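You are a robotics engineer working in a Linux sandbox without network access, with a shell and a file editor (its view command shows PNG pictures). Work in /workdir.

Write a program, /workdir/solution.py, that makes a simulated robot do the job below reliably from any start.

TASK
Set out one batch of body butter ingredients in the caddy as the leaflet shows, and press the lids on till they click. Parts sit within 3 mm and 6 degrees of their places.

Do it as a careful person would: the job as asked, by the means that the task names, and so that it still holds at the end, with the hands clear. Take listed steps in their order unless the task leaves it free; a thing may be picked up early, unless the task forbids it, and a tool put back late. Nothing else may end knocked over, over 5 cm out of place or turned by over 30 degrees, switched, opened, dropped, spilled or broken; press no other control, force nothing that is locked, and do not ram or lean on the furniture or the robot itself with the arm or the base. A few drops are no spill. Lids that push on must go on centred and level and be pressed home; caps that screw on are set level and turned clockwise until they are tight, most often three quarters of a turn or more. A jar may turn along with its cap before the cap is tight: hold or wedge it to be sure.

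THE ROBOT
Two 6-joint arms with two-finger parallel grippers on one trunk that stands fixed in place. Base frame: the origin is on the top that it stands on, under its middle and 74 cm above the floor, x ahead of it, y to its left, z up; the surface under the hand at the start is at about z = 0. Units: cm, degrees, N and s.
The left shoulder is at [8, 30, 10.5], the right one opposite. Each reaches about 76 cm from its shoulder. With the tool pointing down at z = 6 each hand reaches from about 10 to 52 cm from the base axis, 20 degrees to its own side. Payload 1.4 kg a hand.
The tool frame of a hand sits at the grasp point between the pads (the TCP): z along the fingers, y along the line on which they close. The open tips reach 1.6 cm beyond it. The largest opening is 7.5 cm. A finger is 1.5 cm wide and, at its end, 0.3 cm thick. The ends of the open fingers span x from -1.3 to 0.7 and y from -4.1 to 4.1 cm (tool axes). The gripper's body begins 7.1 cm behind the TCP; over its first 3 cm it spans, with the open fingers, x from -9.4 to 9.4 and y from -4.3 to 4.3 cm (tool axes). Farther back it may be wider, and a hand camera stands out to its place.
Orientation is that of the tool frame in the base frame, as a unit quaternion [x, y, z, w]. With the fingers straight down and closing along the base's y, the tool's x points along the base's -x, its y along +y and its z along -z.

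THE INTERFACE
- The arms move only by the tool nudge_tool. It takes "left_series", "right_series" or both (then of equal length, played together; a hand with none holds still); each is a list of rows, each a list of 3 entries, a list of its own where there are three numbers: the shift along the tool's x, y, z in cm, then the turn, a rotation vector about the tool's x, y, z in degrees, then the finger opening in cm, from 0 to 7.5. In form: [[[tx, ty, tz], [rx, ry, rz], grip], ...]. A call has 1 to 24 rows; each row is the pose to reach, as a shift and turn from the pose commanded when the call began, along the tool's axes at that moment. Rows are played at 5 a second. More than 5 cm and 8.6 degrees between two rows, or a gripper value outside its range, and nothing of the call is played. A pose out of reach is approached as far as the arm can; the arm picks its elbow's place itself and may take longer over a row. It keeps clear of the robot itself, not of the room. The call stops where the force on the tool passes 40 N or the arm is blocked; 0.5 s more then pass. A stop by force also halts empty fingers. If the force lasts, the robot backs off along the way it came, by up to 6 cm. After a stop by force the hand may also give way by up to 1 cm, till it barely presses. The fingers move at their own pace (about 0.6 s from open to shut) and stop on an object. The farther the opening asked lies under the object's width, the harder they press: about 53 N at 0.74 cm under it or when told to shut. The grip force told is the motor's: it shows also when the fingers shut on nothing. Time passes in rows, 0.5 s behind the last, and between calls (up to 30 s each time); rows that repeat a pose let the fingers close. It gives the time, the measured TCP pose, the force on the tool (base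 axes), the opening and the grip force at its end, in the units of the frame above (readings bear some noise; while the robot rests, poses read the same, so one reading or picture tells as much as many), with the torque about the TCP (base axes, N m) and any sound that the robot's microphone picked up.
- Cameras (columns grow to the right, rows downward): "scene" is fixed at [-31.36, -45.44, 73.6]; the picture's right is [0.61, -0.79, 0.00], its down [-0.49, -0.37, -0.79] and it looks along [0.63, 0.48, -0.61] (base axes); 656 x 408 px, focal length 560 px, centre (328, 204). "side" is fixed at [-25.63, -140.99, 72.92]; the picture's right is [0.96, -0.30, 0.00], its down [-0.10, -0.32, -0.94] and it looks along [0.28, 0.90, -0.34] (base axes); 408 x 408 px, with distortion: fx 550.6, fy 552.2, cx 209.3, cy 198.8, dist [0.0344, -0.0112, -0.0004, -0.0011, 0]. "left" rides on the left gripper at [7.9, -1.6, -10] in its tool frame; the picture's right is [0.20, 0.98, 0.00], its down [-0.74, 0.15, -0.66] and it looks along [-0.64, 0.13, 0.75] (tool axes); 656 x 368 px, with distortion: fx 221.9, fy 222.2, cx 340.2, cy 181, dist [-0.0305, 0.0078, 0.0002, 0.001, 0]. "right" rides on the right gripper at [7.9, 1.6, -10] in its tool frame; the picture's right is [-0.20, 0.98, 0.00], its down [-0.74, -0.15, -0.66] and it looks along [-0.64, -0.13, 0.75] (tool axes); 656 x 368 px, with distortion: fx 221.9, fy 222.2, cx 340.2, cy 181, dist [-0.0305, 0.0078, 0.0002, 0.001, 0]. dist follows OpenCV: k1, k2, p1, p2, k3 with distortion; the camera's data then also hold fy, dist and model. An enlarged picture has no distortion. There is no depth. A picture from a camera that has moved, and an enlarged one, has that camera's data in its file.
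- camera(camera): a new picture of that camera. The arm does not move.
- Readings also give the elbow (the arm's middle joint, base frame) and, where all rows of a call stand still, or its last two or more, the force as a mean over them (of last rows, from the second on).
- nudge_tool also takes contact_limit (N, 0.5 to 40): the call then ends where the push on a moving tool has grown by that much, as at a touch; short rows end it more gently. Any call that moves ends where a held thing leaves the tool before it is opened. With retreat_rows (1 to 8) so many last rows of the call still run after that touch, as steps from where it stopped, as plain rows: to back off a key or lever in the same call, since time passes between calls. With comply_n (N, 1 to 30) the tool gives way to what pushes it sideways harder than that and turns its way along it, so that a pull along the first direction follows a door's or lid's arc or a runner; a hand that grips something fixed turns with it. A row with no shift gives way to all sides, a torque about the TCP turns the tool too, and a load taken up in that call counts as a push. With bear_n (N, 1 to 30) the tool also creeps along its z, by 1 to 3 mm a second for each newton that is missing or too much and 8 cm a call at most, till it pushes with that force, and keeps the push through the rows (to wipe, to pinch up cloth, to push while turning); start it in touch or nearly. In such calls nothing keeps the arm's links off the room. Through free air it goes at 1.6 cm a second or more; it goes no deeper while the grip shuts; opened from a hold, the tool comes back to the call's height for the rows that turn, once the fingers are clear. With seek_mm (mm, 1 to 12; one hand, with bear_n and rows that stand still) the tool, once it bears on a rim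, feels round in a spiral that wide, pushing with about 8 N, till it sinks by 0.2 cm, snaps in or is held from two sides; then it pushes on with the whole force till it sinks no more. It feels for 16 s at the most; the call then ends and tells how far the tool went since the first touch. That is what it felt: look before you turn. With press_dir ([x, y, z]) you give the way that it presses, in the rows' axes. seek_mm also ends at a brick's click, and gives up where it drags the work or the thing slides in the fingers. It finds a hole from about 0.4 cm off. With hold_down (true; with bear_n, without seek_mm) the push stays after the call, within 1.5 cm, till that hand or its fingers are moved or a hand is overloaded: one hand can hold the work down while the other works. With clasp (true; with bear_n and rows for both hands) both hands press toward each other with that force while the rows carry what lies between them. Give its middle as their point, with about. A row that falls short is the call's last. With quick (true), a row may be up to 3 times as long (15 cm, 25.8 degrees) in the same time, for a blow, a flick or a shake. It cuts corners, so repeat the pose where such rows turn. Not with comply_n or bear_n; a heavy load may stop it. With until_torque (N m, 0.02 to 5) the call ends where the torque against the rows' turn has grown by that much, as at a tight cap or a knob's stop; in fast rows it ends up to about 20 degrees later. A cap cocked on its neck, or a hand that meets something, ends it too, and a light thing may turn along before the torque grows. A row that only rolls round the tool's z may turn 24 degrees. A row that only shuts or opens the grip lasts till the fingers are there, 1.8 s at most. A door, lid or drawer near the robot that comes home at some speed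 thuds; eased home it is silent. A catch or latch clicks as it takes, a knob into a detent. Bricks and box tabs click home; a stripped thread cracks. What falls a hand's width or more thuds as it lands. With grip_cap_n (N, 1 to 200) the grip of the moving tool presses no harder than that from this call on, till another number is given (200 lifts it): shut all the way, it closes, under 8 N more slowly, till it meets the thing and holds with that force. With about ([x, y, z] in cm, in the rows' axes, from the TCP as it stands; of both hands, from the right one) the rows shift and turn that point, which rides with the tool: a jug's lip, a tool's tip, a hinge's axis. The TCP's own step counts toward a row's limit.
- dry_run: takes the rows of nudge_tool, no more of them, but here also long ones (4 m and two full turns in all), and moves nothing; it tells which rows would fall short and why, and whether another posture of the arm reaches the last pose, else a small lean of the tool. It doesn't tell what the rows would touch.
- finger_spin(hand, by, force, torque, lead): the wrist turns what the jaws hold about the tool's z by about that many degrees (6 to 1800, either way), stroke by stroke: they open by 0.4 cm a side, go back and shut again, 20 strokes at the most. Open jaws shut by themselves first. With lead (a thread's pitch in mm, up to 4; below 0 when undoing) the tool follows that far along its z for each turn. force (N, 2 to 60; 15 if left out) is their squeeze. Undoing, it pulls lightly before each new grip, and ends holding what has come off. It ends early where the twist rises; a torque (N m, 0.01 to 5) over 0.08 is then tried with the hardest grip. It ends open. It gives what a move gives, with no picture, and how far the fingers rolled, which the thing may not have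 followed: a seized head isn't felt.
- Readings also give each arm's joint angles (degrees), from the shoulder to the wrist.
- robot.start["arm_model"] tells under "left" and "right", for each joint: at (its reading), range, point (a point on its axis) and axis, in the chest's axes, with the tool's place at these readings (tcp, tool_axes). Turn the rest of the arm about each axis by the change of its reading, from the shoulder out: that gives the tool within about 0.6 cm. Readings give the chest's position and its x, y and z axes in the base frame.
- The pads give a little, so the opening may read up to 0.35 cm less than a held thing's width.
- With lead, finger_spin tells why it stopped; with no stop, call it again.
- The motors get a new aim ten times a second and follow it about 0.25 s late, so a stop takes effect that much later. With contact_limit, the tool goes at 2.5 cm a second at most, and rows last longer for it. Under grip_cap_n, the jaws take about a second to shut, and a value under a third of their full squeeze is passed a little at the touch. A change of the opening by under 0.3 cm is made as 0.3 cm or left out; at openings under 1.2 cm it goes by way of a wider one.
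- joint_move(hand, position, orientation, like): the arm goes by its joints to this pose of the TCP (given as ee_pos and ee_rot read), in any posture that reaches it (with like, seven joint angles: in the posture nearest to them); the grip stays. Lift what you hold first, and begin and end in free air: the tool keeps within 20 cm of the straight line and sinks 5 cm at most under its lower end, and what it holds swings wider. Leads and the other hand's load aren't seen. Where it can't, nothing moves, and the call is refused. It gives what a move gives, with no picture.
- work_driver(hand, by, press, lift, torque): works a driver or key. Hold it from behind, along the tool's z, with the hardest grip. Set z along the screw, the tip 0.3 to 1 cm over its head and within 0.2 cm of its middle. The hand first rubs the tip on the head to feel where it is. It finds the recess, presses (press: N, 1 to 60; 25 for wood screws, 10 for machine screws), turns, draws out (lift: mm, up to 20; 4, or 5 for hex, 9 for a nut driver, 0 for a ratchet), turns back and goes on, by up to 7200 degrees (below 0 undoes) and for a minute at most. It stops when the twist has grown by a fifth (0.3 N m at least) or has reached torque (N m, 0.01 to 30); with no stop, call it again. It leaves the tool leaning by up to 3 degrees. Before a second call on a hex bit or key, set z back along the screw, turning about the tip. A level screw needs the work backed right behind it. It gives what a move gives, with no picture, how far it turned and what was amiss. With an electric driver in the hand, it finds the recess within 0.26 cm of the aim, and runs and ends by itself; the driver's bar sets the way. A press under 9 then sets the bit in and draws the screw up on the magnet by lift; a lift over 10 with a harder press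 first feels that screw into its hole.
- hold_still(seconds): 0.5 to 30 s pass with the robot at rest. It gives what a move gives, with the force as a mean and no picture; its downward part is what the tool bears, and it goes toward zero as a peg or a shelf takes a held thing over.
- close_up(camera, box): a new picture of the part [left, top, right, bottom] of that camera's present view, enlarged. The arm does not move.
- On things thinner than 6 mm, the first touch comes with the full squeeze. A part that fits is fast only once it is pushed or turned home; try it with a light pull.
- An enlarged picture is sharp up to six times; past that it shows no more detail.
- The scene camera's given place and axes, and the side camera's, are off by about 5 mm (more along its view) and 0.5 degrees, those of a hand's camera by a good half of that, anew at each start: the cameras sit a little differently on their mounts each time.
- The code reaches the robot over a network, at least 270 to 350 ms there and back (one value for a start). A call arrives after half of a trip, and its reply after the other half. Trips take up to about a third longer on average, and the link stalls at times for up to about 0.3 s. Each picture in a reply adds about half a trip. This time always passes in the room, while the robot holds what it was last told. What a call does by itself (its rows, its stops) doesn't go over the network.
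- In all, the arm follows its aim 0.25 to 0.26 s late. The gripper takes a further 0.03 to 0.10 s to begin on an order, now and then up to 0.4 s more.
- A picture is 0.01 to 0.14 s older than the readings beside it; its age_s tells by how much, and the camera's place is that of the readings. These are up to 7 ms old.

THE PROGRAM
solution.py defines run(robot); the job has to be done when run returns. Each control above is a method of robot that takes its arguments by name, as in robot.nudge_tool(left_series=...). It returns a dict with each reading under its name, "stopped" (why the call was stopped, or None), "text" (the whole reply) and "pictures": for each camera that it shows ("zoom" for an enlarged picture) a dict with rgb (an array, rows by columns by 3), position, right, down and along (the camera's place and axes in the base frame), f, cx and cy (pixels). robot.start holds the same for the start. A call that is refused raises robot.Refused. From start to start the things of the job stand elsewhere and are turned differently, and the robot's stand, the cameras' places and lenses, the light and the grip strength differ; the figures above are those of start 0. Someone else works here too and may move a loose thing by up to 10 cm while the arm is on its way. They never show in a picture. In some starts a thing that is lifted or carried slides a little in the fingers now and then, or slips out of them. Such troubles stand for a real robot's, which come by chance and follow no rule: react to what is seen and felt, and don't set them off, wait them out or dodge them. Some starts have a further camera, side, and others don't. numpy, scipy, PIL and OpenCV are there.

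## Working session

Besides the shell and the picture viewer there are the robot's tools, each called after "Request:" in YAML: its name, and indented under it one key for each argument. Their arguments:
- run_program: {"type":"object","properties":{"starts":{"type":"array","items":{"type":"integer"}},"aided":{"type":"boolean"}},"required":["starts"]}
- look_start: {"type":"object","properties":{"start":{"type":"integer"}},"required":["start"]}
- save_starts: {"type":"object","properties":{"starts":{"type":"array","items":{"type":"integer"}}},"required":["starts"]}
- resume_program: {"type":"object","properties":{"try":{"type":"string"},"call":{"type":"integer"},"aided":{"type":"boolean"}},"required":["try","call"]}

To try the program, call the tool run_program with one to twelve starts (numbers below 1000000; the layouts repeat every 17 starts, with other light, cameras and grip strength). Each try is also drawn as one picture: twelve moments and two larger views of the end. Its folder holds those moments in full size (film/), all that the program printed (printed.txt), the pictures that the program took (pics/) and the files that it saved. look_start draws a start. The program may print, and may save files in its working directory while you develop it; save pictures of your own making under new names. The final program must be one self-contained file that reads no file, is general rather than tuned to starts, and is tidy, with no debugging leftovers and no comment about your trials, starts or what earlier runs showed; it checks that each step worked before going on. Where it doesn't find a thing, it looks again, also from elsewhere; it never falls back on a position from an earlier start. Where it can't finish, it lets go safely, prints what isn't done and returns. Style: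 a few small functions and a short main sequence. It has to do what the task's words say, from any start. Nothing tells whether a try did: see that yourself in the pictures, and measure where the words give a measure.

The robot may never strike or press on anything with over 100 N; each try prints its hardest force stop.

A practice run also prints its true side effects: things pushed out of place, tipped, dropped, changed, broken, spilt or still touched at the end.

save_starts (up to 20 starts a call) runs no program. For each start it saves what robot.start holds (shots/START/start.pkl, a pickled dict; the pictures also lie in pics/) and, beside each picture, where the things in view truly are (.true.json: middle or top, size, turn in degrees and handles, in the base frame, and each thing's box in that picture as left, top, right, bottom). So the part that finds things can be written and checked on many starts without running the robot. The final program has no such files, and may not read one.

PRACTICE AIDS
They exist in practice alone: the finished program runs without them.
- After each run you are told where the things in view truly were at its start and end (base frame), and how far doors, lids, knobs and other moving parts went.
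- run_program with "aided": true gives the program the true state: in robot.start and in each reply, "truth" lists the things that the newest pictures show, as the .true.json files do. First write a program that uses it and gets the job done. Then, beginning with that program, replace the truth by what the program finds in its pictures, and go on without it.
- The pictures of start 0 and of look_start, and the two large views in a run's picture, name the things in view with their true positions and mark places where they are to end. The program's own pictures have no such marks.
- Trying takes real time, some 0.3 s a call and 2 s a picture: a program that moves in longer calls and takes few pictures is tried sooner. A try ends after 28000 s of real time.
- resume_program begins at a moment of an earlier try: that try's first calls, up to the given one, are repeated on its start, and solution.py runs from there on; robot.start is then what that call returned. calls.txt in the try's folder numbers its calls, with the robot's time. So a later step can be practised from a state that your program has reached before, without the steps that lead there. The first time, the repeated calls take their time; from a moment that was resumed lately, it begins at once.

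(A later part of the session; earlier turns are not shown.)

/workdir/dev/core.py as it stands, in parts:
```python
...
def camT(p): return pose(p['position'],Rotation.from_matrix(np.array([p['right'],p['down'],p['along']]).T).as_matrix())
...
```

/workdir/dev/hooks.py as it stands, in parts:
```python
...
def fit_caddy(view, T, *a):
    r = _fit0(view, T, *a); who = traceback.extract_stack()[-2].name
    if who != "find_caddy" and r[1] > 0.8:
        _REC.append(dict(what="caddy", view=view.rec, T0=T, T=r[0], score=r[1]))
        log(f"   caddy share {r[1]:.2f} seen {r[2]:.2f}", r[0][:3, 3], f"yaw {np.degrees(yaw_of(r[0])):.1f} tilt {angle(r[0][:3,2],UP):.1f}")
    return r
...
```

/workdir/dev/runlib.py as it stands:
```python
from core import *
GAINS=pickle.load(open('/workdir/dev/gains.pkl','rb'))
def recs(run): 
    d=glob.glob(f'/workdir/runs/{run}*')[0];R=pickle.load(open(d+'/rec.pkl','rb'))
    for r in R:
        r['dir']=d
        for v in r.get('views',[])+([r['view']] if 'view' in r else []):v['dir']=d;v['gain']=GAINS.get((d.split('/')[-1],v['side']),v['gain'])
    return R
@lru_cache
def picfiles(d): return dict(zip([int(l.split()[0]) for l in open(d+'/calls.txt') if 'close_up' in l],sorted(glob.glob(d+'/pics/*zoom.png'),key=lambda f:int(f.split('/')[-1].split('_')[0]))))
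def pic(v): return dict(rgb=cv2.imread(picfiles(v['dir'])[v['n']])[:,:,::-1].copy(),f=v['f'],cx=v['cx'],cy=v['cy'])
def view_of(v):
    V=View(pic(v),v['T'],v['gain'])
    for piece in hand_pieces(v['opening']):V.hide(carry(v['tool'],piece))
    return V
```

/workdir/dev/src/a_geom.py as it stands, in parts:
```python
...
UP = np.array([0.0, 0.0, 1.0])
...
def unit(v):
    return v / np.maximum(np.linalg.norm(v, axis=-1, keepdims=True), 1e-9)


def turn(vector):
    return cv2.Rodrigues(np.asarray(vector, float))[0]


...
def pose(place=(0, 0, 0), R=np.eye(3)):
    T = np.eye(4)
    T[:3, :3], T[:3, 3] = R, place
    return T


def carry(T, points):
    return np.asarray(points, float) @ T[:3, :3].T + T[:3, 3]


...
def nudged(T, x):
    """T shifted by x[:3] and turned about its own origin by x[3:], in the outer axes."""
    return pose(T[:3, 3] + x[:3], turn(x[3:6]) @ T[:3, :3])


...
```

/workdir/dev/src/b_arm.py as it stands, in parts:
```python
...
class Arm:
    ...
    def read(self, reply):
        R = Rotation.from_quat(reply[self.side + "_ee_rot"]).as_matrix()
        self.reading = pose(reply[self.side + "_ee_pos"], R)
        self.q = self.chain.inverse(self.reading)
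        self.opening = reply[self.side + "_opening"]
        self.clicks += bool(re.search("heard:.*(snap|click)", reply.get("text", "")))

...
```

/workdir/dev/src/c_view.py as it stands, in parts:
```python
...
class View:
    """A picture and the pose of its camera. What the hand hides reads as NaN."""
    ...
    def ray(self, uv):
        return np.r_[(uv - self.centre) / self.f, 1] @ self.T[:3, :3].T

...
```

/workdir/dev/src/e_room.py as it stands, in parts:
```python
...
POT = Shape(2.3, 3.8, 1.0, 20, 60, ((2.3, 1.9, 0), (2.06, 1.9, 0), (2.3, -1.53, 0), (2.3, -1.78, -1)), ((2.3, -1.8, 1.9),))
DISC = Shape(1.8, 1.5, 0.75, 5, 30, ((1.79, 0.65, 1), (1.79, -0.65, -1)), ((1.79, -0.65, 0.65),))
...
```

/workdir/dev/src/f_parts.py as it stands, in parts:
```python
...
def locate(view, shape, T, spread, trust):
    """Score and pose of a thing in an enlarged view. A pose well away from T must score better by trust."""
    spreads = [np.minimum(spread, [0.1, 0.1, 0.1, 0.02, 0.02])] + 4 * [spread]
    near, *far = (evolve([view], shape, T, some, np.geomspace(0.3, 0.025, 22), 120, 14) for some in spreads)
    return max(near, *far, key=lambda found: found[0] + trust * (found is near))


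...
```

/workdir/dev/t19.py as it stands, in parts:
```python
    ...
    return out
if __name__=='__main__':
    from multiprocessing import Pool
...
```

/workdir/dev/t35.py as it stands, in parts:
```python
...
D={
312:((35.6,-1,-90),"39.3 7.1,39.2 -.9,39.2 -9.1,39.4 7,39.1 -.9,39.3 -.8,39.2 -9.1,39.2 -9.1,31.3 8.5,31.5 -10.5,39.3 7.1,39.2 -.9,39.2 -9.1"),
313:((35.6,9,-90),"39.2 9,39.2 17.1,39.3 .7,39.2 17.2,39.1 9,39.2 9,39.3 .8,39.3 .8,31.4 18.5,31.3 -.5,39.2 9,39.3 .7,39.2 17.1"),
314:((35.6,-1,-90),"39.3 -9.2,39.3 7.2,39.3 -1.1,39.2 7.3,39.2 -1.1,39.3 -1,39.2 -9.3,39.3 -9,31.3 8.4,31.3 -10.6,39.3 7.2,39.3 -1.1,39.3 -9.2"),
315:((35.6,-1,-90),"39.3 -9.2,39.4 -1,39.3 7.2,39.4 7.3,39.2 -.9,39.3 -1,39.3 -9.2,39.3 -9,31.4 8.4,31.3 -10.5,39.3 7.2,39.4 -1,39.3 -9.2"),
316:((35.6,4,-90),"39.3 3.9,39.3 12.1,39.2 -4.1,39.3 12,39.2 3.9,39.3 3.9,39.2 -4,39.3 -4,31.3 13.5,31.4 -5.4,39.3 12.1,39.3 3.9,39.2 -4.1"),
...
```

View /workdir/v/stops.png

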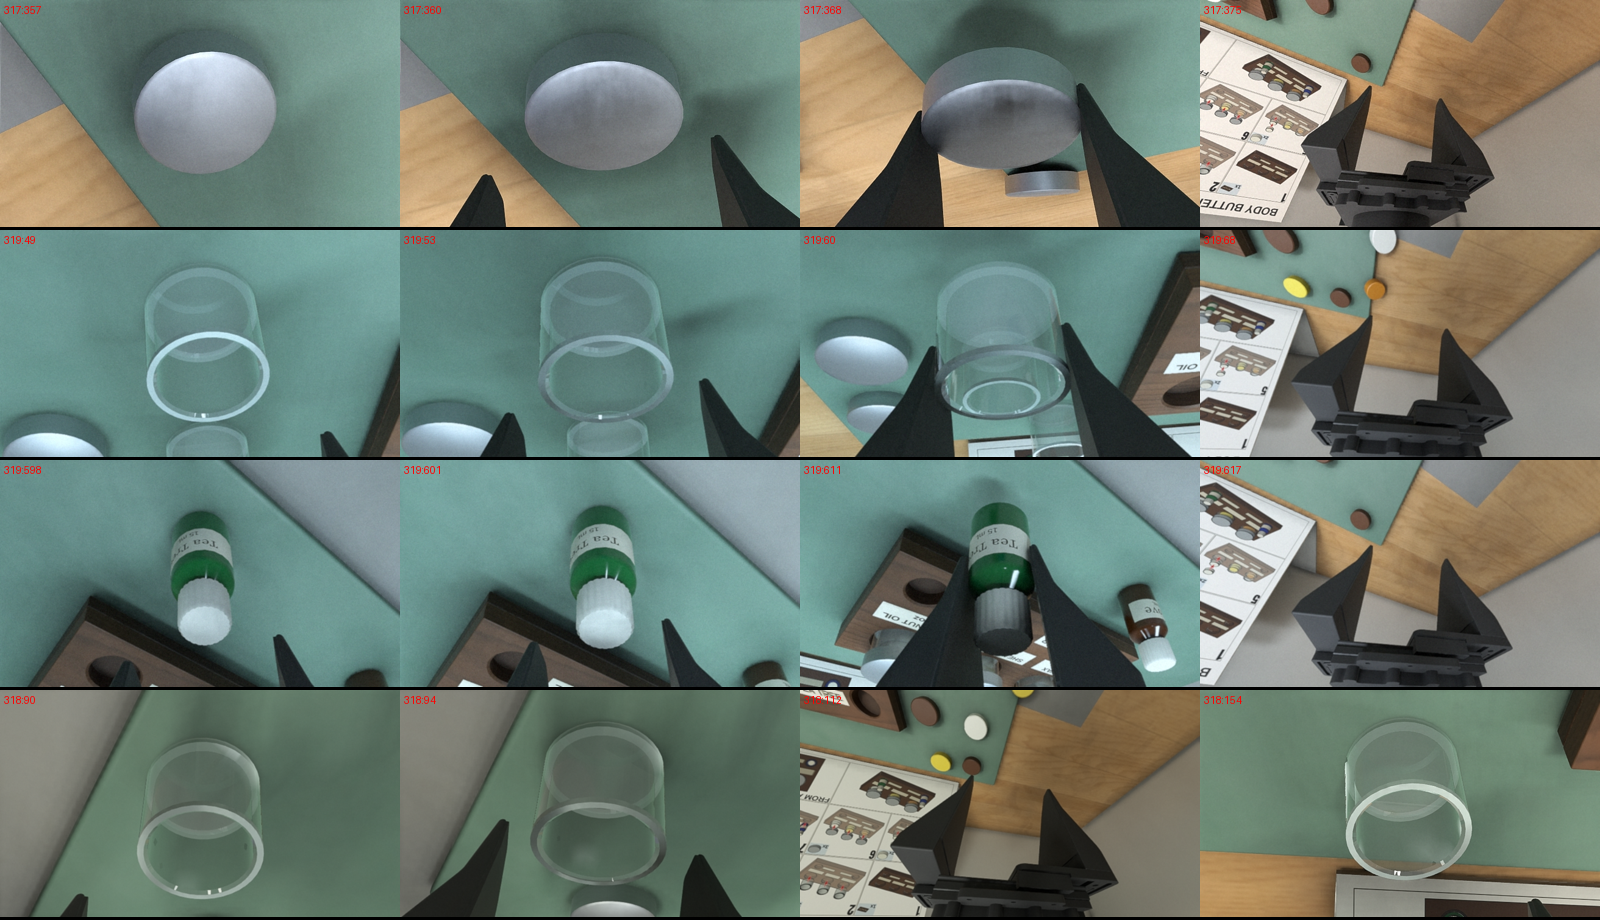

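```bash
cd /workdir/dev; ls -d ../runs/0{1[5-9],2[0-4]}* | while read d; do [ -f $d/rec.pkl ] && echo -n "$(basename $d) "; done; echo; sed -n 60,100p src/e_room.py; sed -n 1,75p src/f_parts.py; cat core.py; python t33.py 024 v
```

```text
015_start136 016_start137 016_start138 016_start139 016_start140 016_start142 016_start146 016_start150 016_start151 018_start170 018_start171 018_start174 018_start185 019_start189 019_start193 019_start195 019_start198 020_start190 020_start192 020_start194 020_start196 020_start197 020_start199 020_start200 020_start201 020_start203 020_start206 020_start210 021_start205 021_start208 021_start212 021_start215 021_start219 021_start221 021_start225 021_start227 021_start244 023_start300 023_start303 023_start304 023_start306 023_start308 023_start311 024_start300 024_start303 024_start304 024_start306 024_start308 024_start311 
DISC = Shape(1.8, 1.5, 0.75, 5, 30, ((1.79, 0.65, 1), (1.79, -0.65, -1)), ((1.79, -0.65, 0.65),))
LID = Shape(2.6, 1.3, 0.5, 30, 40, ((2.6, 0.65, 1), (2.6, -0.57, -1)), ((2.6, -0.6, 0.65),))
VIAL = Shape(1.45, 7.0, 0.3, 20, 60, ((1.0, 3.5, 1), (1.07, 1.7, -1), (1.45, -3.35, -1)), ((1.08, 1.7, 3.5), (1.45, -3.4, 0.5)))
Kind = namedtuple("Kind", "shape colour stock")
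KINDS = {"pot": Kind(POT, None, 3), "lid": Kind(LID, (160, 164, 169), 3),
         "beeswax": Kind(DISC, (205, 150, 72), 1), "shea butter": Kind(DISC, (228, 215, 95), 2),
         "coconut oil": Kind(DISC, (233, 237, 234), 2), "cocoa butter": Kind(DISC, (107, 80, 64), 2),
         "lavender": Kind(VIAL, (46, 59, 106), 1), "tea tree": Kind(VIAL, (41, 75, 52), 1), "clove": Kind(VIAL, (56, 53, 43), 1)}


def lacks(kind, parts):
    return sum(part.kind == kind for part in parts) < KINDS[kind].stock


class Part:
    """A round thing. Its pose T has the origin in its middle and z along its axis."""

    def __init__(self, kind, T, score=1.0):
        self.kind, self.shape, self.T, self.score = kind, KINDS[kind].shape, T, score

    @property
    def middle(self):
        return self.T[:3, 3]

    def rims(self):
        return carry(self.T, np.vstack([self.shape.radius * RING + end * self.shape.height * UP for end in (-0.5, 0.5)]))

    def moved(self, T):
        return Part(self.kind, T @ self.T, self.score)

    def solid(self):
        return solid(self.T @ pose(-self.shape.height / 2 * UP), self.shape.height, self.shape.radius + 0.2)

    def balls(self):
        reach = max(0, self.shape.height / 2 - 0.7)
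        return np.array([(0, 0, z, self.shape.radius + 0.3) for z in (-reach, 0, reach)])

    def enters(self, other):
        """Whether its core reaches into the other part."""
        core = np.vstack([self.balls()[:, :3] + 0.6 * self.shape.radius * way for way in (0 * UP, *RING)])
        return distance(self.T, other.T) < 2.2 or clearance(other.solid()[None], np.pad(carry(self.T, core), [(0, 0), (0, 1)])) <= 0
RANDOM = np.random.default_rng(0)
CHANCE = 0.15  # the share of an outline that meets edges where there is no such thing


@lru_cache
def curves(shape, count):
    """Radius, height, angle (a multiple of the grazing one, plus a rest) and face of the points of an outline."""
    s, one = np.linspace(-1, 1, count), np.ones(count)
    rings = [(r * one, z * one, *arc) for r, z, face in shape.rings for arc in ((s, 0 * s, 0 * s), (-s, np.pi * (1 + s), face * one))]
    walls = [(r * one, np.linspace(z0, z1, count), side * one, 0 * s, 0 * s) for r, z0, z1 in shape.walls for side in (-1, 1)]
    return np.array(rings + walls, np.float32).transpose(1, 0, 2)


def outlines(view, shape, middles, axes, count):
    """For many poses, the curves of the shape's outline as complex pixels, and which of the curves show."""
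    r, z, grazing, rest, face = curves(shape, count)
    middles, axes = ((v @ view.T[:3, :3]).astype(np.float32) for v in (middles - view.T[:3, 3], axes))
    above = -(middles * axes).sum(1, keepdims=True)
    front = -middles - above * axes
    around = np.arccos(np.minimum(1, r[:, :1] / np.linalg.norm(front, axis=1)[:, None, None])) * grazing + rest
    frames = np.array([middles, unit(front), np.cross(axes, unit(front)), axes]).transpose(2, 0, 1)[..., None, None]
    cos, sin = r * np.cos(around), r * np.sin(around)
    x, y, depth = (middle + cos * ahead + sin * aside + z * axis for middle, ahead, aside, axis in frames)
    return (x + 1j * y) * (view.f / np.maximum(depth, 1)) + complex(*view.centre), face[:, 0] * (above - z[:, 0]) >= 0


def agreement(view, shape, middles, axes, blur, count):
    """For many poses, the share of the outline that lies along edges; blur is what counts as near, in cm."""
    uv, shows = outlines(view, shape, middles, axes, count)
    along, uv = uv[..., 2:] - uv[..., :-2] + 1e-6, uv[..., 1:-1]
    distance, cos, sin = np.moveaxis(sample(view.edges, np.stack([uv.real, uv.imag], 3)), 3, 0)
    doubled, near = along / along.conj(), np.maximum(1, blur * view.scale(middles))[:, None, None]
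    value = np.maximum(0, cos * doubled.real + sin * doubled.imag) ** 2 / (1 + (distance / near) ** 2)
    length = np.abs(along) * shows[..., None]
    rareness = 1 - (doubled.conj() * np.average(doubled, (1, 2), length, keepdims=True)).real  # straight lines count less
    return np.average(np.nan_to_num(value, nan=CHANCE), (1, 2), length * rareness)


def evolve(views, shape, T, spread, blurs, size, count):
    """Searches round the pose T; spread is that of the shift and of the axis, in T's axes. Gives score and pose."""
    tries = np.vstack([np.zeros(5), RANDOM.normal(size=(4 * size, 5))])
    for blur in blurs:
        shifts, axes = tries[:, :3] * spread[:3], unit(np.c_[tries[:, 3:] * spread[3:], np.ones(len(tries))])
        scores = np.mean([agreement(view, shape, carry(T, shifts), axes @ T[:3, :3].T, blur, count) for view in views], 0)
        order = np.argsort(0.004 * (tries ** 2).sum(1) - scores)[:size // 4]
        a, b, c = tries[RANDOM.choice(order, (3, size))]
        tries = np.vstack([tries[order], a + 0.6 * (b - c) + 0.1 * blur * RANDOM.normal(size=a.shape)])
    return scores[order[0]], T @ standing(shifts[order[0]], axes[order[0]])


def locate(view, shape, T, spread, trust):
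    """Score and pose of a thing in an enlarged view. A pose well away from T must score better by trust."""
    spreads = [np.minimum(spread, [0.1, 0.1, 0.1, 0.02, 0.02])] + 4 * [spread]
    near, *far = (evolve([view], shape, T, some, np.geomspace(0.3, 0.025, 22), 120, 14) for some in spreads)
    return max(near, *far, key=lambda found: found[0] + trust * (found is near))


def colour_of(views, shape, T):
    """The colour of a vial's glass below and above its label, or of another part's top."""
    colours = []
    for view in views:
        front = RING[np.argsort(RING @ carry(np.linalg.inv(T), view.T[:3, 3]))[-4:]]
        glass, top = [1.4 * front + z * UP for z in (-2.8, -2.3, 0.5)], [r * RING + shape.height / 2 * UP for r in (0.5, 1.1)]
        colours.extend(view.colours(carry(T, np.vstack(glass if shape is VIAL else top))))
    return np.ma.median(np.ma.masked_invalid(colours), 0).filled(0)


def oddness(seen, usual):
    """How unlike the usual colour the seen one is, beyond what shade and sheen account for."""
    gap, sheen = np.log((seen + 5) / usual), 25 / np.array(usual)
    return np.sqrt(gap @ np.linalg.solve(0.28 ** 2 + np.outer(sheen, sheen) + 0.08 ** 2 * np.eye(3), gap))


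def kind_of(views, shape, T):
    """How oddly coloured the thing is for the likeliest kind of that shape, and that kind."""
import glob,os,pickle,sys,time
os.environ.setdefault('OPENBLAS_NUM_THREADS','1')
for _f in sorted(glob.glob('/workdir/dev/src/*.py')): exec(compile(open(_f).read(),_f,'exec'))
np.set_printoptions(suppress=True,linewidth=220,precision=2)
from sheet import sheet
def camT(p): return pose(p['position'],Rotation.from_matrix(np.array([p['right'],p['down'],p['along']]).T).as_matrix())
def draw(view,outline,T,im=None,col=(255,0,0),raw=None):
    im=np.clip(np.nan_to_num(view.rgb),0,255).astype(np.uint8).copy() if im is None else im
    P=outline(carry(np.linalg.inv(T),view.T[:3,3]))[0]
    for u in view.project(carry(T,P)):
        if np.abs(u).max()<5000: cv2.circle(im,(int(round(u[0])),int(round(u[1]))),0,col,-1)
    return im
def draw_solids(view,solids,im,col=(255,0,0)):
    for s in solids:
        T=np.linalg.inv(np.vstack([s[:12].reshape(3,4),[0,0,0,1]]));h,r,a,b=s[12:]
        t=np.linspace(0,2*np.pi,33)+.01;ring=np.c_[r*np.cos(t)+a*np.sign(np.cos(t)),r*np.sin(t)+b*np.sign(np.sin(t)),0*t]
        U=[np.clip(view.project(carry(T,ring+[0,0,z])),-3000,3000).astype(np.int32) for z in (0,h)]
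        cv2.polylines(im,U,True,col);cv2.polylines(im,[cv2.convexHull(np.vstack(U))],True,col)
    return im
def draw_balls(view,balls,im,col=(0,255,0)):
    for b in balls: cv2.circle(im,tuple(view.project(b[:3]).astype(int)),int(b[3]*view.scale(b[:3])),col)
    return im
def up(p,k,box):
    p=dict(p);x0,y0,x1,y1=box
    p['rgb']=cv2.resize(p['rgb'][y0:y1,x0:x1],None,fx=k,fy=k,interpolation=cv2.INTER_CUBIC);p['f']*=k;p['cx']=(p['cx']-x0+.5)*k-.5;p['cy']=(p['cy']-y0+.5)*k-.5
    return p
def dataset(n):
    import data,types
    D=data.load(n);cal=pickle.load(open('/workdir/dev/cal.pkl','rb'))[n]
    arms=[Arm(types.SimpleNamespace(start=D['start']),s) for s in('left','right')]
    for A,c in zip(arms,cal['arms']): A.offsets,A.shift,A.camera=c;balance_colours(A,[s for s in D['S'] if s['side']==A.side and s['f']<300])
    V=[]
    for s in D['S']:
        A=arms[s['side']=='right'];v=A.view(s,A.chain.inverse(s['T']),7.5);v.tag=(s['side'][0],s['view']);V.append(v)
    return arms,cal['caddy'],V,data.truth(n)

def draw_part(view,shape,T,im=None,col=(255,0,0)):
    im=np.clip(np.nan_to_num(view.rgb),0,255).astype(np.uint8).copy() if im is None else im
    uv,sh=outlines(view,shape,T[None,:3,3],T[None,:3,2],24)
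    for u in uv[0][sh[0]].ravel():
        if abs(u)<5000: cv2.circle(im,(int(round(u.real)),int(round(u.imag))),0,col,-1)
    return im
NAMES={'small glass pot':'pot','pot lid':'lid','beeswax disc':'beeswax','shea butter disc':'shea butter','coconut oil disc':'coconut oil','cocoa butter disc':'cocoa butter','lavender vial':'lavender','tea tree vial':'tea tree','clove vial':'clove'}
def world(n):
    arms,caddy,V,(T,yb)=dataset(n);R=pickle.load(open('/workdir/dev/room.pkl','rb'))
    return Room(arms,caddy,*R[n]),[v for v in V if v.f<300],[t for t in T if t['name'] in NAMES]
300 bees l -0.1 [0.22 0.04] tips 0.51 z 6.8 true [0.14 0.04] fin [ 0.17 -0.1 ]
300 shea l -0.1 [0.07 0.16 0.05] tips 0.20 z 6.4 true [-0.14  0.01] fin [-0.01 -0.14]
300 shea l  1.4 [0.15 0.24 0.2  0.05] tips 0.19 z 6.5 true [-0.  0.] fin [0.08 0.06]
300 coco r -0.1 [0.07 0.14 0.12 0.2  0.19 0.04] tips 0.48 z 6.9 true [-0.05  0.09] fin [0.04 0.14]
300 coco l  1.4 [0.15 0.08 0.04] tips 0.30 z 6.7 true [-0.  0.] fin [0.22 0.05]
303 bees l -0.1 [0.21 0.09 0.11 0.03] tips 0.41 z 6.7 true [-0. -0.] fin [ 0.09 -0.04]
303 shea l -0.1 [0.14 0.17 0.05] tips 0.48 z 6.5 true [ 0.09 -0.05] fin [ 0.09 -0.05]
303 shea l  1.4 [0.1  0.18 0.23 0.05] tips 0.38 z 6.8 true [ 0.04 -0.14] fin [ 0.17 -0.1 ]
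303 coco l -0.1 [0.43 0.23 0.09 0.12 0.53 0.71 0.13] tips 0.37 z 6.6 true [0.06 0.08] fin [ 0.08 -0.07]
303 coco l  1.4 [0.24 0.25 0.14 0.17 0.03] tips 0.98 z 7.0 true [-0.04 -0.14] fin [ 0.14 -0.04]
304 bees l -0.1 [0.17 0.16 0.04] tips 0.43 z 6.7 true [0.13 0.06] fin [0.03 0.09]
304 shea l -0.1 [0.28 0.1  0.1  0.3  0.05] tips 0.57 z 6.5 true [-0.  0.] fin [-0.  0.]
304 shea l  1.4 [0.41 0.16 0.07] tips 0.33 z 6.7 true [-0.01  0.14] fin [ 0.08 -0.06]
304 coco l -0.1 [0.37 0.2  0.37 0.48 0.25 0.09] tips 0.39 z 6.6 true [-0.06  0.08] fin [-0.13  0.15]
304 coco l  1.4 [0.26 0.22 0.1  0.19 0.1 ] tips 0.37 z 6.7 true [-0.14  0.01] fin [ 0.06 -0.08]
306 bees l -0.1 [0.23 0.19 0.04] tips 0.17 z 6.5 true [ 0.08 -0.12] fin [ 0.08 -0.12]
306 shea l -0.1 [0.11 0.1  0.06] tips 0.50 z 6.7 true [0.03 0.09] fin [0.03 0.09]
306 shea l  1.4 [0.3  0.14 0.07] tips 0.41 z 6.7 true [-0.06  0.13] fin [0.16 0.15]
306 coco l -0.1 [0.28 0.19 0.12 0.17 0.33 0.13] tips 0.49 z 6.5 true [-0.17  0.1 ] fin [-0.14 -0.04]
306 coco l  1.4 [0.21 0.04] tips 0.26 z 6.4 true [-0.  0.] fin [-0.  0.]
308 bees l -0.1 [0.15 0.03] tips 0.41 z 6.7 true [-0.  0.] fin [-0.  0.]
308 shea l -0.1 [0.39 0.11 0.08] tips 0.59 z 6.9 true [-0.01 -0.14] fin [-0.14  0.01]
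308 shea l  1.4 [0.45 0.16 0.2  0.1 ] tips 0.45 z 6.4 true [ 0.14 -0.01] fin [ 0.21 -0.09]
308 coco r -0.1 [0.19 0.08 0.09] tips 0.47 z 6.7 true [-0. -0.] fin [-0. -0.]
308 coco l  1.4 [0.05 0.27 0.33 0.17 0.25 0.07 0.29 0.18 0.21 0.16 0.17 0.44 0.03 0.07] tips 0.57 z 6.9 true [0.15 0.13] fin [0.09 0.21]
311 bees l -0.1 [0.08 0.11 0.18 0.17 0.14 0.33 0.08 0.08 0.23 0.06] tips 0.20 z 6.5 true [0.04 0.03] fin [ 0.09 -0.05]
311 shea l -0.1 [0.16 0.3  0.05] tips 0.29 z 6.8 true [0.01 0.06] fin [0.01 0.06]
311 shea l  1.4 [0.17 0.03] tips 0.43 z 6.8 true [0.01 0.06] fin [ 0.08 -0.  ]
311 coco l -0.1 [0.2  0.19 0.1  0.11 0.09] tips 0.52 z 6.8 true [0.19 0.06] fin [0.05 0.02]
311 coco l  1.4 [0.25 0.13 0.14 0.06] tips 0.42 z 6.9 true [0.05 0.02] fin [ 0.14 -0.03]
30 aims [ 0  0  4 11  5  4  3  1  0  0  1  0  0  0  1]
goal [0.01 0.02] [0.03 0.04] [0.07 0.07 0.08 0.09]
held true [0.02 0.02] [0.08 0.08] [0.14 0.2  0.2  0.2 ]
held true-seen [-0.   -0.02] [0.05 0.03] [0.1  0.1  0.11 0.12]
fin-held [ 0.04 -0.02] [0.09 0.08] [0.22 0.22 0.22 0.22]
fin true [0.06 0.  ] [0.09 0.09] [0.22 0.22 0.22 0.22]
```

```bash
cd /workdir/dev; cat > t36.py <<'E'
from runlib import *
NAMES={'beeswax disc':'beeswax','shea butter disc':'shea butter','coconut oil disc':'coconut oil'}
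rows=[]
for d in sorted(sum((glob.glob('/workdir/runs/'+a+'*') for a in sys.argv[1].split(',')),[])):
    P=[r for r in recs(d.split('/')[-1]) if r['what']=='probe'];last=None
    for r in P:
        T=[t for t in r['truth'] if NAMES.get(t['name'])==r['kind']];t=min(T,key=lambda t:np.linalg.norm(np.array(t['centre'])-r['p']),default=None)
        if t is None: continue
        if r['tag']=='aim': last=(r,t)
        elif last:
            a,ta=last;last=None;R=a['tool'][:3,:3];F=np.array([unit(R[:2,0]),unit(R[:2,1])])
            sh=F@(np.array(t['centre'])-ta['centre'])[:2];inh=carry(np.linalg.inv(a['tool']),a['p'])
            rows.append((a['goal'][2]>1,np.degrees(np.arcsin(R[2,0])),np.degrees(np.arcsin(R[2,1])),*inh,ta.get('tilt',0),a['tips'],ta['centre'][2],*sh))
rows=np.array(sorted(rows));print('upper leanx leany inhand(3) tilt tips z  shift x y');print(rows);print(P[0].keys())
E
python t36.py 024; cat src/g_plan.py | sed -n 1,110p; sed -n 100,183p src/e_room.py
```

```text
upper leanx leany inhand(3) tilt tips z  shift x y
[[  0.   -29.62  -1.11   0.48   0.04   1.51   1.     0.37   6.6    0.01  -0.14]
 [  0.   -20.    -0.41   0.2    0.07   1.63   1.     0.2    6.5    0.05  -0.09]
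 [  0.   -19.49  -0.39   0.44   0.05   1.73   1.     0.57   6.5    0.     0.  ]
 [  0.   -19.35  -0.5    0.1    0.06   1.59   1.     0.5    6.7    0.     0.  ]
 [  0.   -19.28  -1.81   0.11   0.06   1.53   2.     0.59   6.9   -0.13   0.15]
 [  0.   -19.09   0.84   0.06  -0.04   1.58   1.     0.47   6.7    0.     0.  ]
 [  0.   -18.72  -0.67  -0.06   0.04   1.42   1.     0.29   6.8    0.     0.  ]
 [  0.   -18.71  -0.17   0.02  -0.03   1.39   2.     0.48   6.9    0.09   0.05]
 [  0.   -18.57  -0.52   0.16   0.06   1.54   1.     0.2    6.4    0.13  -0.15]
 [  0.   -18.55  -0.53  -0.01   0.05   1.57   2.     0.41   6.7    0.09  -0.04]
 [  0.   -18.52  -0.58   0.09   0.06   1.48   2.     0.51   6.8    0.04  -0.14]
 [  0.   -18.48  -0.43   0.02   0.06   1.54   1.     0.41   6.7    0.     0.  ]
 [  0.   -18.24   0.09   0.26   0.06   1.68   0.     0.49   6.5    0.04  -0.14]
 [  0.   -18.03  -0.75   0.12   0.08   1.84   1.     0.48   6.5    0.     0.  ]
 [  0.   -17.61  -0.3    0.03   0.06   1.44   2.     0.17   6.5    0.     0.  ]
 [  0.   -17.2   -1.18   0.11   0.06   1.58   1.     0.39   6.6   -0.06   0.08]
 [  0.    -8.87  -0.29  -0.07   0.07   1.45   1.     0.52   6.8   -0.14  -0.03]
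 [  0.    -8.59   0.51  -0.13   0.06   1.52   1.     0.43   6.7   -0.09   0.03]
 [  1.   -29.26  -1.14   0.17   0.07   1.4    1.     0.42   6.9    0.09  -0.05]
 [  1.   -28.39  -0.88   0.17   0.06   1.32   2.     0.3    6.7    0.22   0.05]
 [  1.   -27.93  -0.55   0.23   0.04   1.49   2.     0.57   6.9   -0.07   0.08]
 [  1.   -19.83  -0.91   0.24   0.06   1.37   1.     0.37   6.7    0.21  -0.09]
 [  1.   -19.35  -0.5   -0.08   0.08   1.53   2.     0.19   6.5    0.08   0.06]
 [  1.   -18.94  -1.38   0.21   0.06   1.77   1.     0.45   6.4    0.07  -0.08]
 [  1.   -18.9   -0.89   0.19   0.06   1.35   2.     0.33   6.7    0.09  -0.21]
 [  1.   -18.69  -0.67   0.12   0.05   1.51   1.     0.41   6.7    0.22   0.03]
 [  1.   -15.88  -0.26   0.03   0.07   1.45   1.     0.38   6.8    0.14   0.04]
 [  1.    -9.37  -0.13   0.12   0.07   1.5    1.     0.26   6.4    0.     0.  ]
 [  1.    -7.18  -1.24   0.04   0.06   1.47   1.     0.43   6.8    0.07  -0.07]
 [  1.    36.45   0.47  -0.77   0.08   1.97   6.     0.98   7.     0.17   0.1 ]]
dict_keys(['what', 'tag', 'goal', 'seen', 'truth', 'kind', 'side', 'tool', 'p', 'tips', 'dir'])
RISE = 4.0  # the straight way down to a grasp or a seat
TRAVEL = 10.0  # the height that the hand and its load keep on their way
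READY = np.radians([0, -15, 105, 76, 90, 0])
RIM = 2.5  # of a seated pot, over the caddy's top
SHY = 1.7  # the gap to the robot itself that is surely allowed
DETOUR = 12.0  # the cost from which a part is rather put down and taken anew
Stance = namedtuple("Stance", "cost tool")
Plan = namedtuple("Plan", "cost arm lean held part goal spot", defaults=[None] * 6)
NO_STANCE, NO_PLAN = Stance(np.inf, None), Plan(np.inf)
cost_of = attrgetter("cost")


def slack(arm, T):
    """Degrees that the joints have left at the tool pose T; below zero where it is out of reach."""
    q = np.array([arm.inverse(T), arm.chain.inverse(T)])
    stretch = (q[:, 2].min() + arm.chain.crook) / 2 - 0.1
    return np.degrees(min(stretch, np.min(q - arm.chain.limits[0]), np.min(arm.chain.limits[1] - q)))


def held_at(height, lean, short=0.0):
    """A part's pose in the tool's axes: the pads at that height, so far short of its axis, and leaning to it by so many degrees."""
    R = turn([0, -np.radians(lean), 0]) @ DOWN
    return np.linalg.inv(pose([-short * np.sign(lean), 0, height] - 0.9 * R[:, 2], R))


def stance(space, held, T, like=None):
    """The best tool pose that has the held part at T, of all turns about its axis; like is an earlier choice to keep to."""
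    arm, best, ease = space.arm, NO_STANCE, 0 if like is None else 0.3
    for yaw in np.radians(np.arange(0, 360, 10)):
        tool = T @ pose(R=turn(yaw * UP)) @ np.linalg.inv(held)
        spare = -1 if tool[2, 2] > -0.45 or slack(arm, tool) < 1 else min(slack(arm, tool), slack(arm, above(tool, RISE)))
        if spare < 2 - 3 * ease:
            continue
        q = arm.inverse(tool)
        cost = 6 / spare + q[5] ** 2 * 0.3 + (q[4] - np.pi / 2) ** 2 + 6 * tool[2, 1] ** 2 + 2 * (1 + tool[2, 2])
        cost += 0 if like is None else 6 * twist(tool, like)
        if cost > best.cost or space.headroom(tool) < -0.15:
            continue
        own, gap = np.add(space.gaps([arm.inverse(above(tool, rise)) for rise in (0, RISE / 2, RISE)]), ease)
        if min(own, gap) > 0:
            best = min(best, Stance(cost + 2 * max(0, SHY - own) + 0.5 / (gap + 0.15), tool), key=cost_of)
    return best


def mouth(goal):
    """How far above its seat a part is when its foot enters the well or meets the pot's rim."""
    return goal.shape.height / 2 + RIM * (goal.shape in (DISC, LID)) - goal.middle[2]


def drop(goal):
    """How far above its seat a part is let go."""
    return mouth(goal) - 0.15 if goal.shape is DISC else 0


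def take_stance(room, arm, held, part, like=None):
    return stance(Space(room, arm, 2 * part.shape.radius + 1.6, [part]), held, part.T, like)


def seat_stance(room, arm, held, goal, leaving=None, like=None):
    space = Space(room, arm, 2 * goal.shape.radius + 1.0, [leaving, *room.under(goal)])
    return stance(space, held, room.caddy @ pose(drop(goal) * UP) @ goal.T, like)


def spot_stance(room, arm, held, spot, leaving=None):
    return stance(Space(room, arm, 2 * spot.shape.radius + 1.0, [leaving]), held, pose(0.4 * UP) @ spot.T)


def press_stance(room, goal):
    """The arm and the tool pose that have the shut fingertips most upright on the middle of the part."""
    ways = [(arm, lean, stance(Space(room, arm, 0, room.under(goal)), held_at(goal.shape.height / 2 + 0.7, lean), room.caddy @ goal.T))
            for arm in room.arms for lean in range(0, 35, 5)]
    arm, _, best = min(ways, key=lambda way: way[2].cost + way[1] / 10)
    return arm, best.tool


def grips(room, part):
    """The ways to take the part, best first. Shallow grips come in where room is tight; what has failed before costs more."""
    found, failed = [], room.failed_at(part)
    arms = [arm for arm in room.arms if np.linalg.norm(part.middle - arm.chain.base) < 66]
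    for short, step in ((0, 10), (0.5, 5), (0.9, 5)):
        for arm, lean in product(arms, range(-90, 91, step)):
            held, doubt = held_at(part.shape.hold, lean, short), 2 * short + 20 * max(0, 0.35 - part.score)
            doubt += sum(1 + 3 * (old.arm is arm and old.lean == lean) for old in failed)
            found.append(Plan(take_stance(room, arm, held, part).cost + doubt, arm, lean, held, part))
        if any(grip.cost < 4 for grip in found):
            break
    return sorted((grip for grip in found if grip.cost < np.inf), key=cost_of)


def direct_plan(room, ways, goal):
    """The best of the ways to take a part that brings it to the goal in that one grip."""
    best = NO_PLAN
    for grip in ways:
        if grip.part.kind == goal.kind and abs(grip.lean) <= goal.shape.lean and grip.cost + 0.5 < best.cost:
            hard_to_see = goal.shape is VIAL and not -15 < grip.lean < 35
            cost = grip.cost + seat_stance(room, grip.arm, grip.held, goal, grip.part).cost + DETOUR * hard_to_see
            best = min(best, grip._replace(cost=cost, goal=goal), key=cost_of)
    return best


def free_spots(room, part):
    """Poses on the board, roomy and near ones first, in which the part can be let go: upright, tipped a little, or lying."""
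    places = carry(room.board, [(u, v, BOARD_TOP) for u in range(-10, 11, 5) for v in range(-27, 28, 6)])
    others = np.vstack([room.tops()[2:], room.things([part])])
    gaps = np.array([clearance(others, np.array([(x, y, 2.5, part.shape.radius)])) for x, y, _ in places])
    order = [k for k in np.argsort(np.linalg.norm(places - part.middle, axis=1) / 10 - np.minimum(gaps, 6)) if gaps[k] > 2.5]
    for tilt in [0] + ([] if part.T[2, 2] > 0.99 else [np.pi / 2] if part.shape is VIAL else [0.5, np.pi / 2]):
        for k, heading in product(order, np.radians(np.arange(0, 360, 45 if tilt else 360))):
            yield room.grounded(Part(part.kind, standing(places[k], turn(heading * UP) @ turn([0, tilt, 0]) @ UP)))

        return distance(self.T, other.T) < 2.2 or clearance(other.solid()[None], np.pad(carry(self.T, core), [(0, 0), (0, 1)])) <= 0


class Room:
    """What is known of the bench. Seated parts have their poses in the caddy's axes."""

    def __init__(self, arms, caddy, board, leaflet):
        self.arms, self.caddy, self.board, self.leaflet = arms, caddy, board, leaflet
        self.loose, self.seated, self.clicked, self.failures, self.unsure = [], [], [], [], None

    def other(self, arm):
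        return self.arms[arm is self.arms[0]]

    def note_clicks(self, part):
        """Puts the clicks heard since the last call down to this part."""
        for arm in self.arms:
            if arm.clicks and part.shape is LID:
                self.clicked.append(part)
            arm.clicks = 0

    def failed_at(self, part):
        """The plans that have gone wrong with a part at this place."""
        return [plan for plan in self.failures if distance(plan.part.T, part.T) < 2]

    def floor(self, xy):
        """The height of what things stand on there."""
        return np.where(inside([CADDY], xy, self.caddy), CADDY_TOP, BOARD_TOP * inside([BOARD], xy, self.board))

    def under(self, goal):
        """What is seated at the goal's well already, from the bottom up."""
        return [part for part in self.seated if np.linalg.norm(part.middle[:2] - goal.middle[:2]) < 1]

    def grounded(self, part):
        """The part, raised as far as it seems to be sunk into the top under it."""
        rims = part.rims()
        floor = np.minimum(BOARD_TOP, self.floor(rims[:, :2] + 0.6 * unit(part.middle[:2] - rims[:, :2])))
        return part.moved(pose(max(0, (floor - rims[:, 2]).max()) * UP))

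    def settled(self, part):
        """The part as it comes to rest when it is let go."""
        return part if part.T[2, 2] < 0.7 else self.grounded(Part(part.kind, pose(part.middle * [1, 1, 0])))

    def tops(self):
        return np.array([solid(pose(-5 * UP), 5, 200), solid(self.board, BOARD_TOP, 0, BOARD[1::2]),
                         solid(self.caddy @ pose(-2.5 * UP), 2.5, 0, CADDY[1::2])])

    def things(self, but=()):
        """The leaflet and the parts, as solids."""
        parts = [part for part in self.loose if part not in but] + [part.moved(self.caddy) for part in self.seated if part not in but]
        leaflet = solid(self.leaflet @ pose(R=turn([0, 0.6, 0])) @ pose([3.5, 0, 0]), 33, 0, (3, 22))
        return np.array([leaflet] + [part.solid() for part in parts])


class Space:
    """The room that one hand has, with the fingers so wide and some parts left out, while the other arm is parked."""

    def __init__(self, room, arm, opening, but=(), load=None):
        other = room.other(arm)
        parked = mirrored(other, PARKED)
        self.arm, self.balls, self.guard = arm, hand_balls(arm, opening), guard_balls(arm, opening)
        if load:
            self.balls = np.vstack([self.balls, carry_balls(load.T, load.balls())])
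        self.tops, self.things = room.tops(), room.things(but)
        elbow = solid(shoulder_pose(other, parked) @ pose(other.chain.links[1] * UP), 0, margin=7.5)
        self.body = np.array([*TRUNK, *arm_solids(other, parked), elbow, solid(other.forward(parked) @ pose([-2, 0, -28]), 30, 11)])

    def own_gap(self, q):
        """How far the hand is from the rest of the robot."""
        tool = self.arm.chain.forward(q)
        hand = carry_balls(tool, self.guard)
        with_wrist = np.vstack([hand, wrist_balls(self.arm, q, tool)])
        return min(clearance(np.array(arm_solids(self.arm, q)), hand), clearance(self.body, with_wrist))

    def gaps(self, way):
        """How far the hand keeps from the robot, and from the things, at all these joint angles."""
        hands = [np.vstack([carry_balls(T, self.balls), wrist_balls(self.arm, q, T)]) for q in way for T in [self.arm.forward(q)]]
        return min(map(self.own_gap, way)), clearance(self.things, np.vstack(hands))

    def headroom(self, tool):
        """How far the hand is from the bench, the board and the caddy."""
        return clearance(self.tops, carry_balls(tool, self.balls))

    def lowest(self, q):
        return (carry(self.arm.forward(q), self.balls[:, :3])[:, 2] - self.balls[:, 3]).min()
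```

```bash
cd /workdir/dev; cat > t37.py <<'E'
from runlib import *
import json,re
src=open('t35.py').read();exec(src[:src.index('A=[]')])
def load(f):
    j=json.load(open(f[:-4]+'.json'));j['rgb']=cv2.imread(f)[:,:,::-1].copy();return j
def job(s):
    (x,y,a),t=D[s];C=pose([x,y,3.5],turn(np.radians(a)*UP));P=np.array([p.split() for p in t.split(',')],float);P=carry(np.linalg.inv(C),np.c_[P,0*P[:,0]+3.5])[:,:2]
    F=sorted(glob.glob(f'/workdir/runs/025_start{s}/pics/*zoom.png'));N=[int(f.split('/')[-1][:3]) for f in F];out=[];J=[json.load(open(f[:-4]+'.json')) for f in F]
    for k in range(len(F)-1):
        if J[k]['f']>230 or J[k+1]['f']<230 or N[k+1]-N[k]>2 or J[k]['position']!=J[k+1]['position']: continue
        w,z=load(F[k]),load(F[k+1]);V=View(w,camT(w));best=None
        Z=View(z,camT(z));ray=Z.ray(np.array([z['rgb'].shape[1]/2,z['rgb'].shape[0]/2]));hit=carry(np.linalg.inv(C),Z.T[:3,3]+ray*(4.2-Z.T[2,3])/ray[2])
        u=8.2*np.clip(round(hit[0]/8.2),-1,1)
        if np.hypot(hit[0]-u,hit[1]-3.6)>2.5: continue
        for pitch in (0,-3,3,-6,6):
            V.T=nudged(camT(w),np.r_[0,0,0,np.radians(pitch)*camT(w)[:3,0]]);c,share,seen=fit_caddy(V,C,(3,.1),(1.5,1,.7,.5,.3,.15,.1))
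            if best is None or share>best[0]: best=share,V.T@np.linalg.inv(V.T)@c,V.T,seen
            if share>.9: break
        if best[0]<.7: continue
        Z.T=np.linalg.inv(best[1])@best[2];res=[]
        for name,shape,h,tr in (('pot',POT,.6,0),('low',DISC,-.1,.1),('up',DISC,1.4,.1)):
            sc,T=locate(Z,shape._replace(rings=shape.rings[:-1]),pose([u,3.6,h]),(.15,.15,.08,.01,.01),tr);res.append((name,sc,T[:3,3]-[u,3.6,h]))
        pot=min(P[:3],key=lambda p:abs(p[0]-u))-[u,3.6]
        out.append((s,N[k+1],u,best[0],best[3],pot,res,Z.T))
    return out
if __name__=='__main__':
    from multiprocessing import Pool
    R=sum(Pool(2).map(job,list(D)),[]);pickle.dump(R,open('m025.pkl','wb'))
    for s in D:
        print(s,end=' ')
        for u in (-8.2,0,8.2):
            E=np.array([r[6][0][2][:2]-r[5] for r in R if r[0]==s and r[2]==u and r[6][0][1]>.5]);print(len(E),np.median(E,0) if len(E) else '',end=' | ')
        print()
    for r in R:
        if r[0]==322 and r[2]==8.2: print(r[1],[(n,round(float(sc),2),e.round(2).tolist()) for n,sc,e in r[6]])
E
time python t37.py
```

```text
312 3 [-0.02 -0.11] | 5 [ 0.04 -0.02] | 4 [ 0.11 -0.09] | 
313 4 [-0.05 -0.09] | 1 [-0.12 -0.08] | 4 [-0.06 -0.06] | 
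314 2 [-0.06 -0.23] | 5 [-0.08 -0.17] | 6 [ 0.05 -0.18] | 
315 4 [ 0.02 -0.16] | 4 [-0.12 -0.21] | 2 [ 0.01 -0.19] | 
316 3 [-0.07 -0.18] | 4 [-0.14 -0.21] | 5 [ 0.02 -0.08] | 
317 3 [ 0.02 -0.05] | 6 [ 0.01 -0.05] | 4 [ 0.04 -0.1 ] | 
318 2 [-0.12  0.03] | 2 [-0.04 -0.13] | 3 [ 0.03 -0.01] | 
319 3 [-0.16 -0.03] | 4 [-0.11 -0.09] | 5 [0.01 0.01] | 
320 1 [-0.03 -0.06] | 2 [-0.12 -0.17] | 6 [ 0.08 -0.06] | 
321 1 [-0.03  0.05] | 5 [-0.09 -0.09] | 2 [-0.07 -0.2 ] | 
322 2 [-0.   -0.09] | 4 [-0.14 -0.13] | 4 [-0.07 -0.05] | 
323 2 [-0.02 -0.05] | 5 [ 0.03 -0.09] | 4 [-0.08 -0.05] | 
105 [('pot', 0.14, [-0.1, 0.14, -0.04]), ('low', 0.2, [0.09, 0.0, 0.03]), ('up', 0.14, [-0.05, -0.1, -0.11])]
117 [('pot', 0.66, [0.05, -0.03, 0.19]), ('low', 0.22, [-0.1, -0.36, -0.23]), ('up', 0.21, [0.08, -0.09, -0.12])]
357 [('pot', 0.64, [0.04, -0.06, 0.34]), ('low', 0.3, [0.13, 0.24, 0.16]), ('up', 0.22, [0.0, -0.14, 0.02])]
369 [('pot', 0.38, [0.01, -0.1, 0.11]), ('low', 0.16, [-0.13, -0.21, -0.14]), ('up', 0.36, [-0.06, 0.26, 0.18])]
384 [('pot', 0.39, [0.09, -0.12, 0.1]), ('low', 0.15, [-0.03, -0.25, -0.09]), ('up', 0.26, [0.11, -0.13, 0.06])]
398 [('pot', 0.39, [0.01, -0.09, 0.06]), ('low', 0.18, [0.08, 0.46, 0.08]), ('up', 0.29, [-0.07, -0.11, 0.09])]
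418 [('pot', 0.63, [0.0, -0.1, 0.13]), ('low', 0.67, [-0.03, -0.16, 0.05]), ('up', 0.25, [0.11, -0.23, -0.14])]
463 [('pot', 0.64, [0.02, 0.03, -0.05]), ('low', 0.42, [-0.0, -0.1, -0.07]), ('up', 0.63, [0.02, 0.09, -0.1])]
479 [('pot', 0.41, [0.03, -0.08, 0.16]), ('low', 0.34, [0.06, -0.1, -0.02]), ('up', 0.66, [0.0, -0.06, 0.21])]
484 [('pot', 0.15, [0.01, -0.1, -0.11]), ('low', 0.3, [0.03, -0.08, -0.04]), ('up', 0.15, [0.07, -0.34, -0.12])]
491 [('pot', 0.2, [0.03, -0.09, 0.05]), ('low', 0.32, [0.06, -0.1, -0.04]), ('up', 0.17, [-0.12, -0.11, -0.13])]
501 [('pot', 0.11, [0.02, -0.23, -0.0]), ('low', 0.12, [0.13, 0.29, 0.13]), ('up', 0.15, [-0.28, -0.26, -0.09])]
519 [('pot', 0.1, [-0.01, -0.17, -0.03]), ('low', 0.11, [-0.06, -0.06, 0.03]), ('up', 0.14, [-0.21, -0.57, -0.01])]
705 [('pot', 0.11, [-0.13, -0.2, 0.0]), ('low', 0.12, [0.12, -0.19, -0.01]), ('up', 0.15, [0.09, -0.54, -0.21])]
real	0m42.936s
user	1m14.688s
sys	0m1.949s
```

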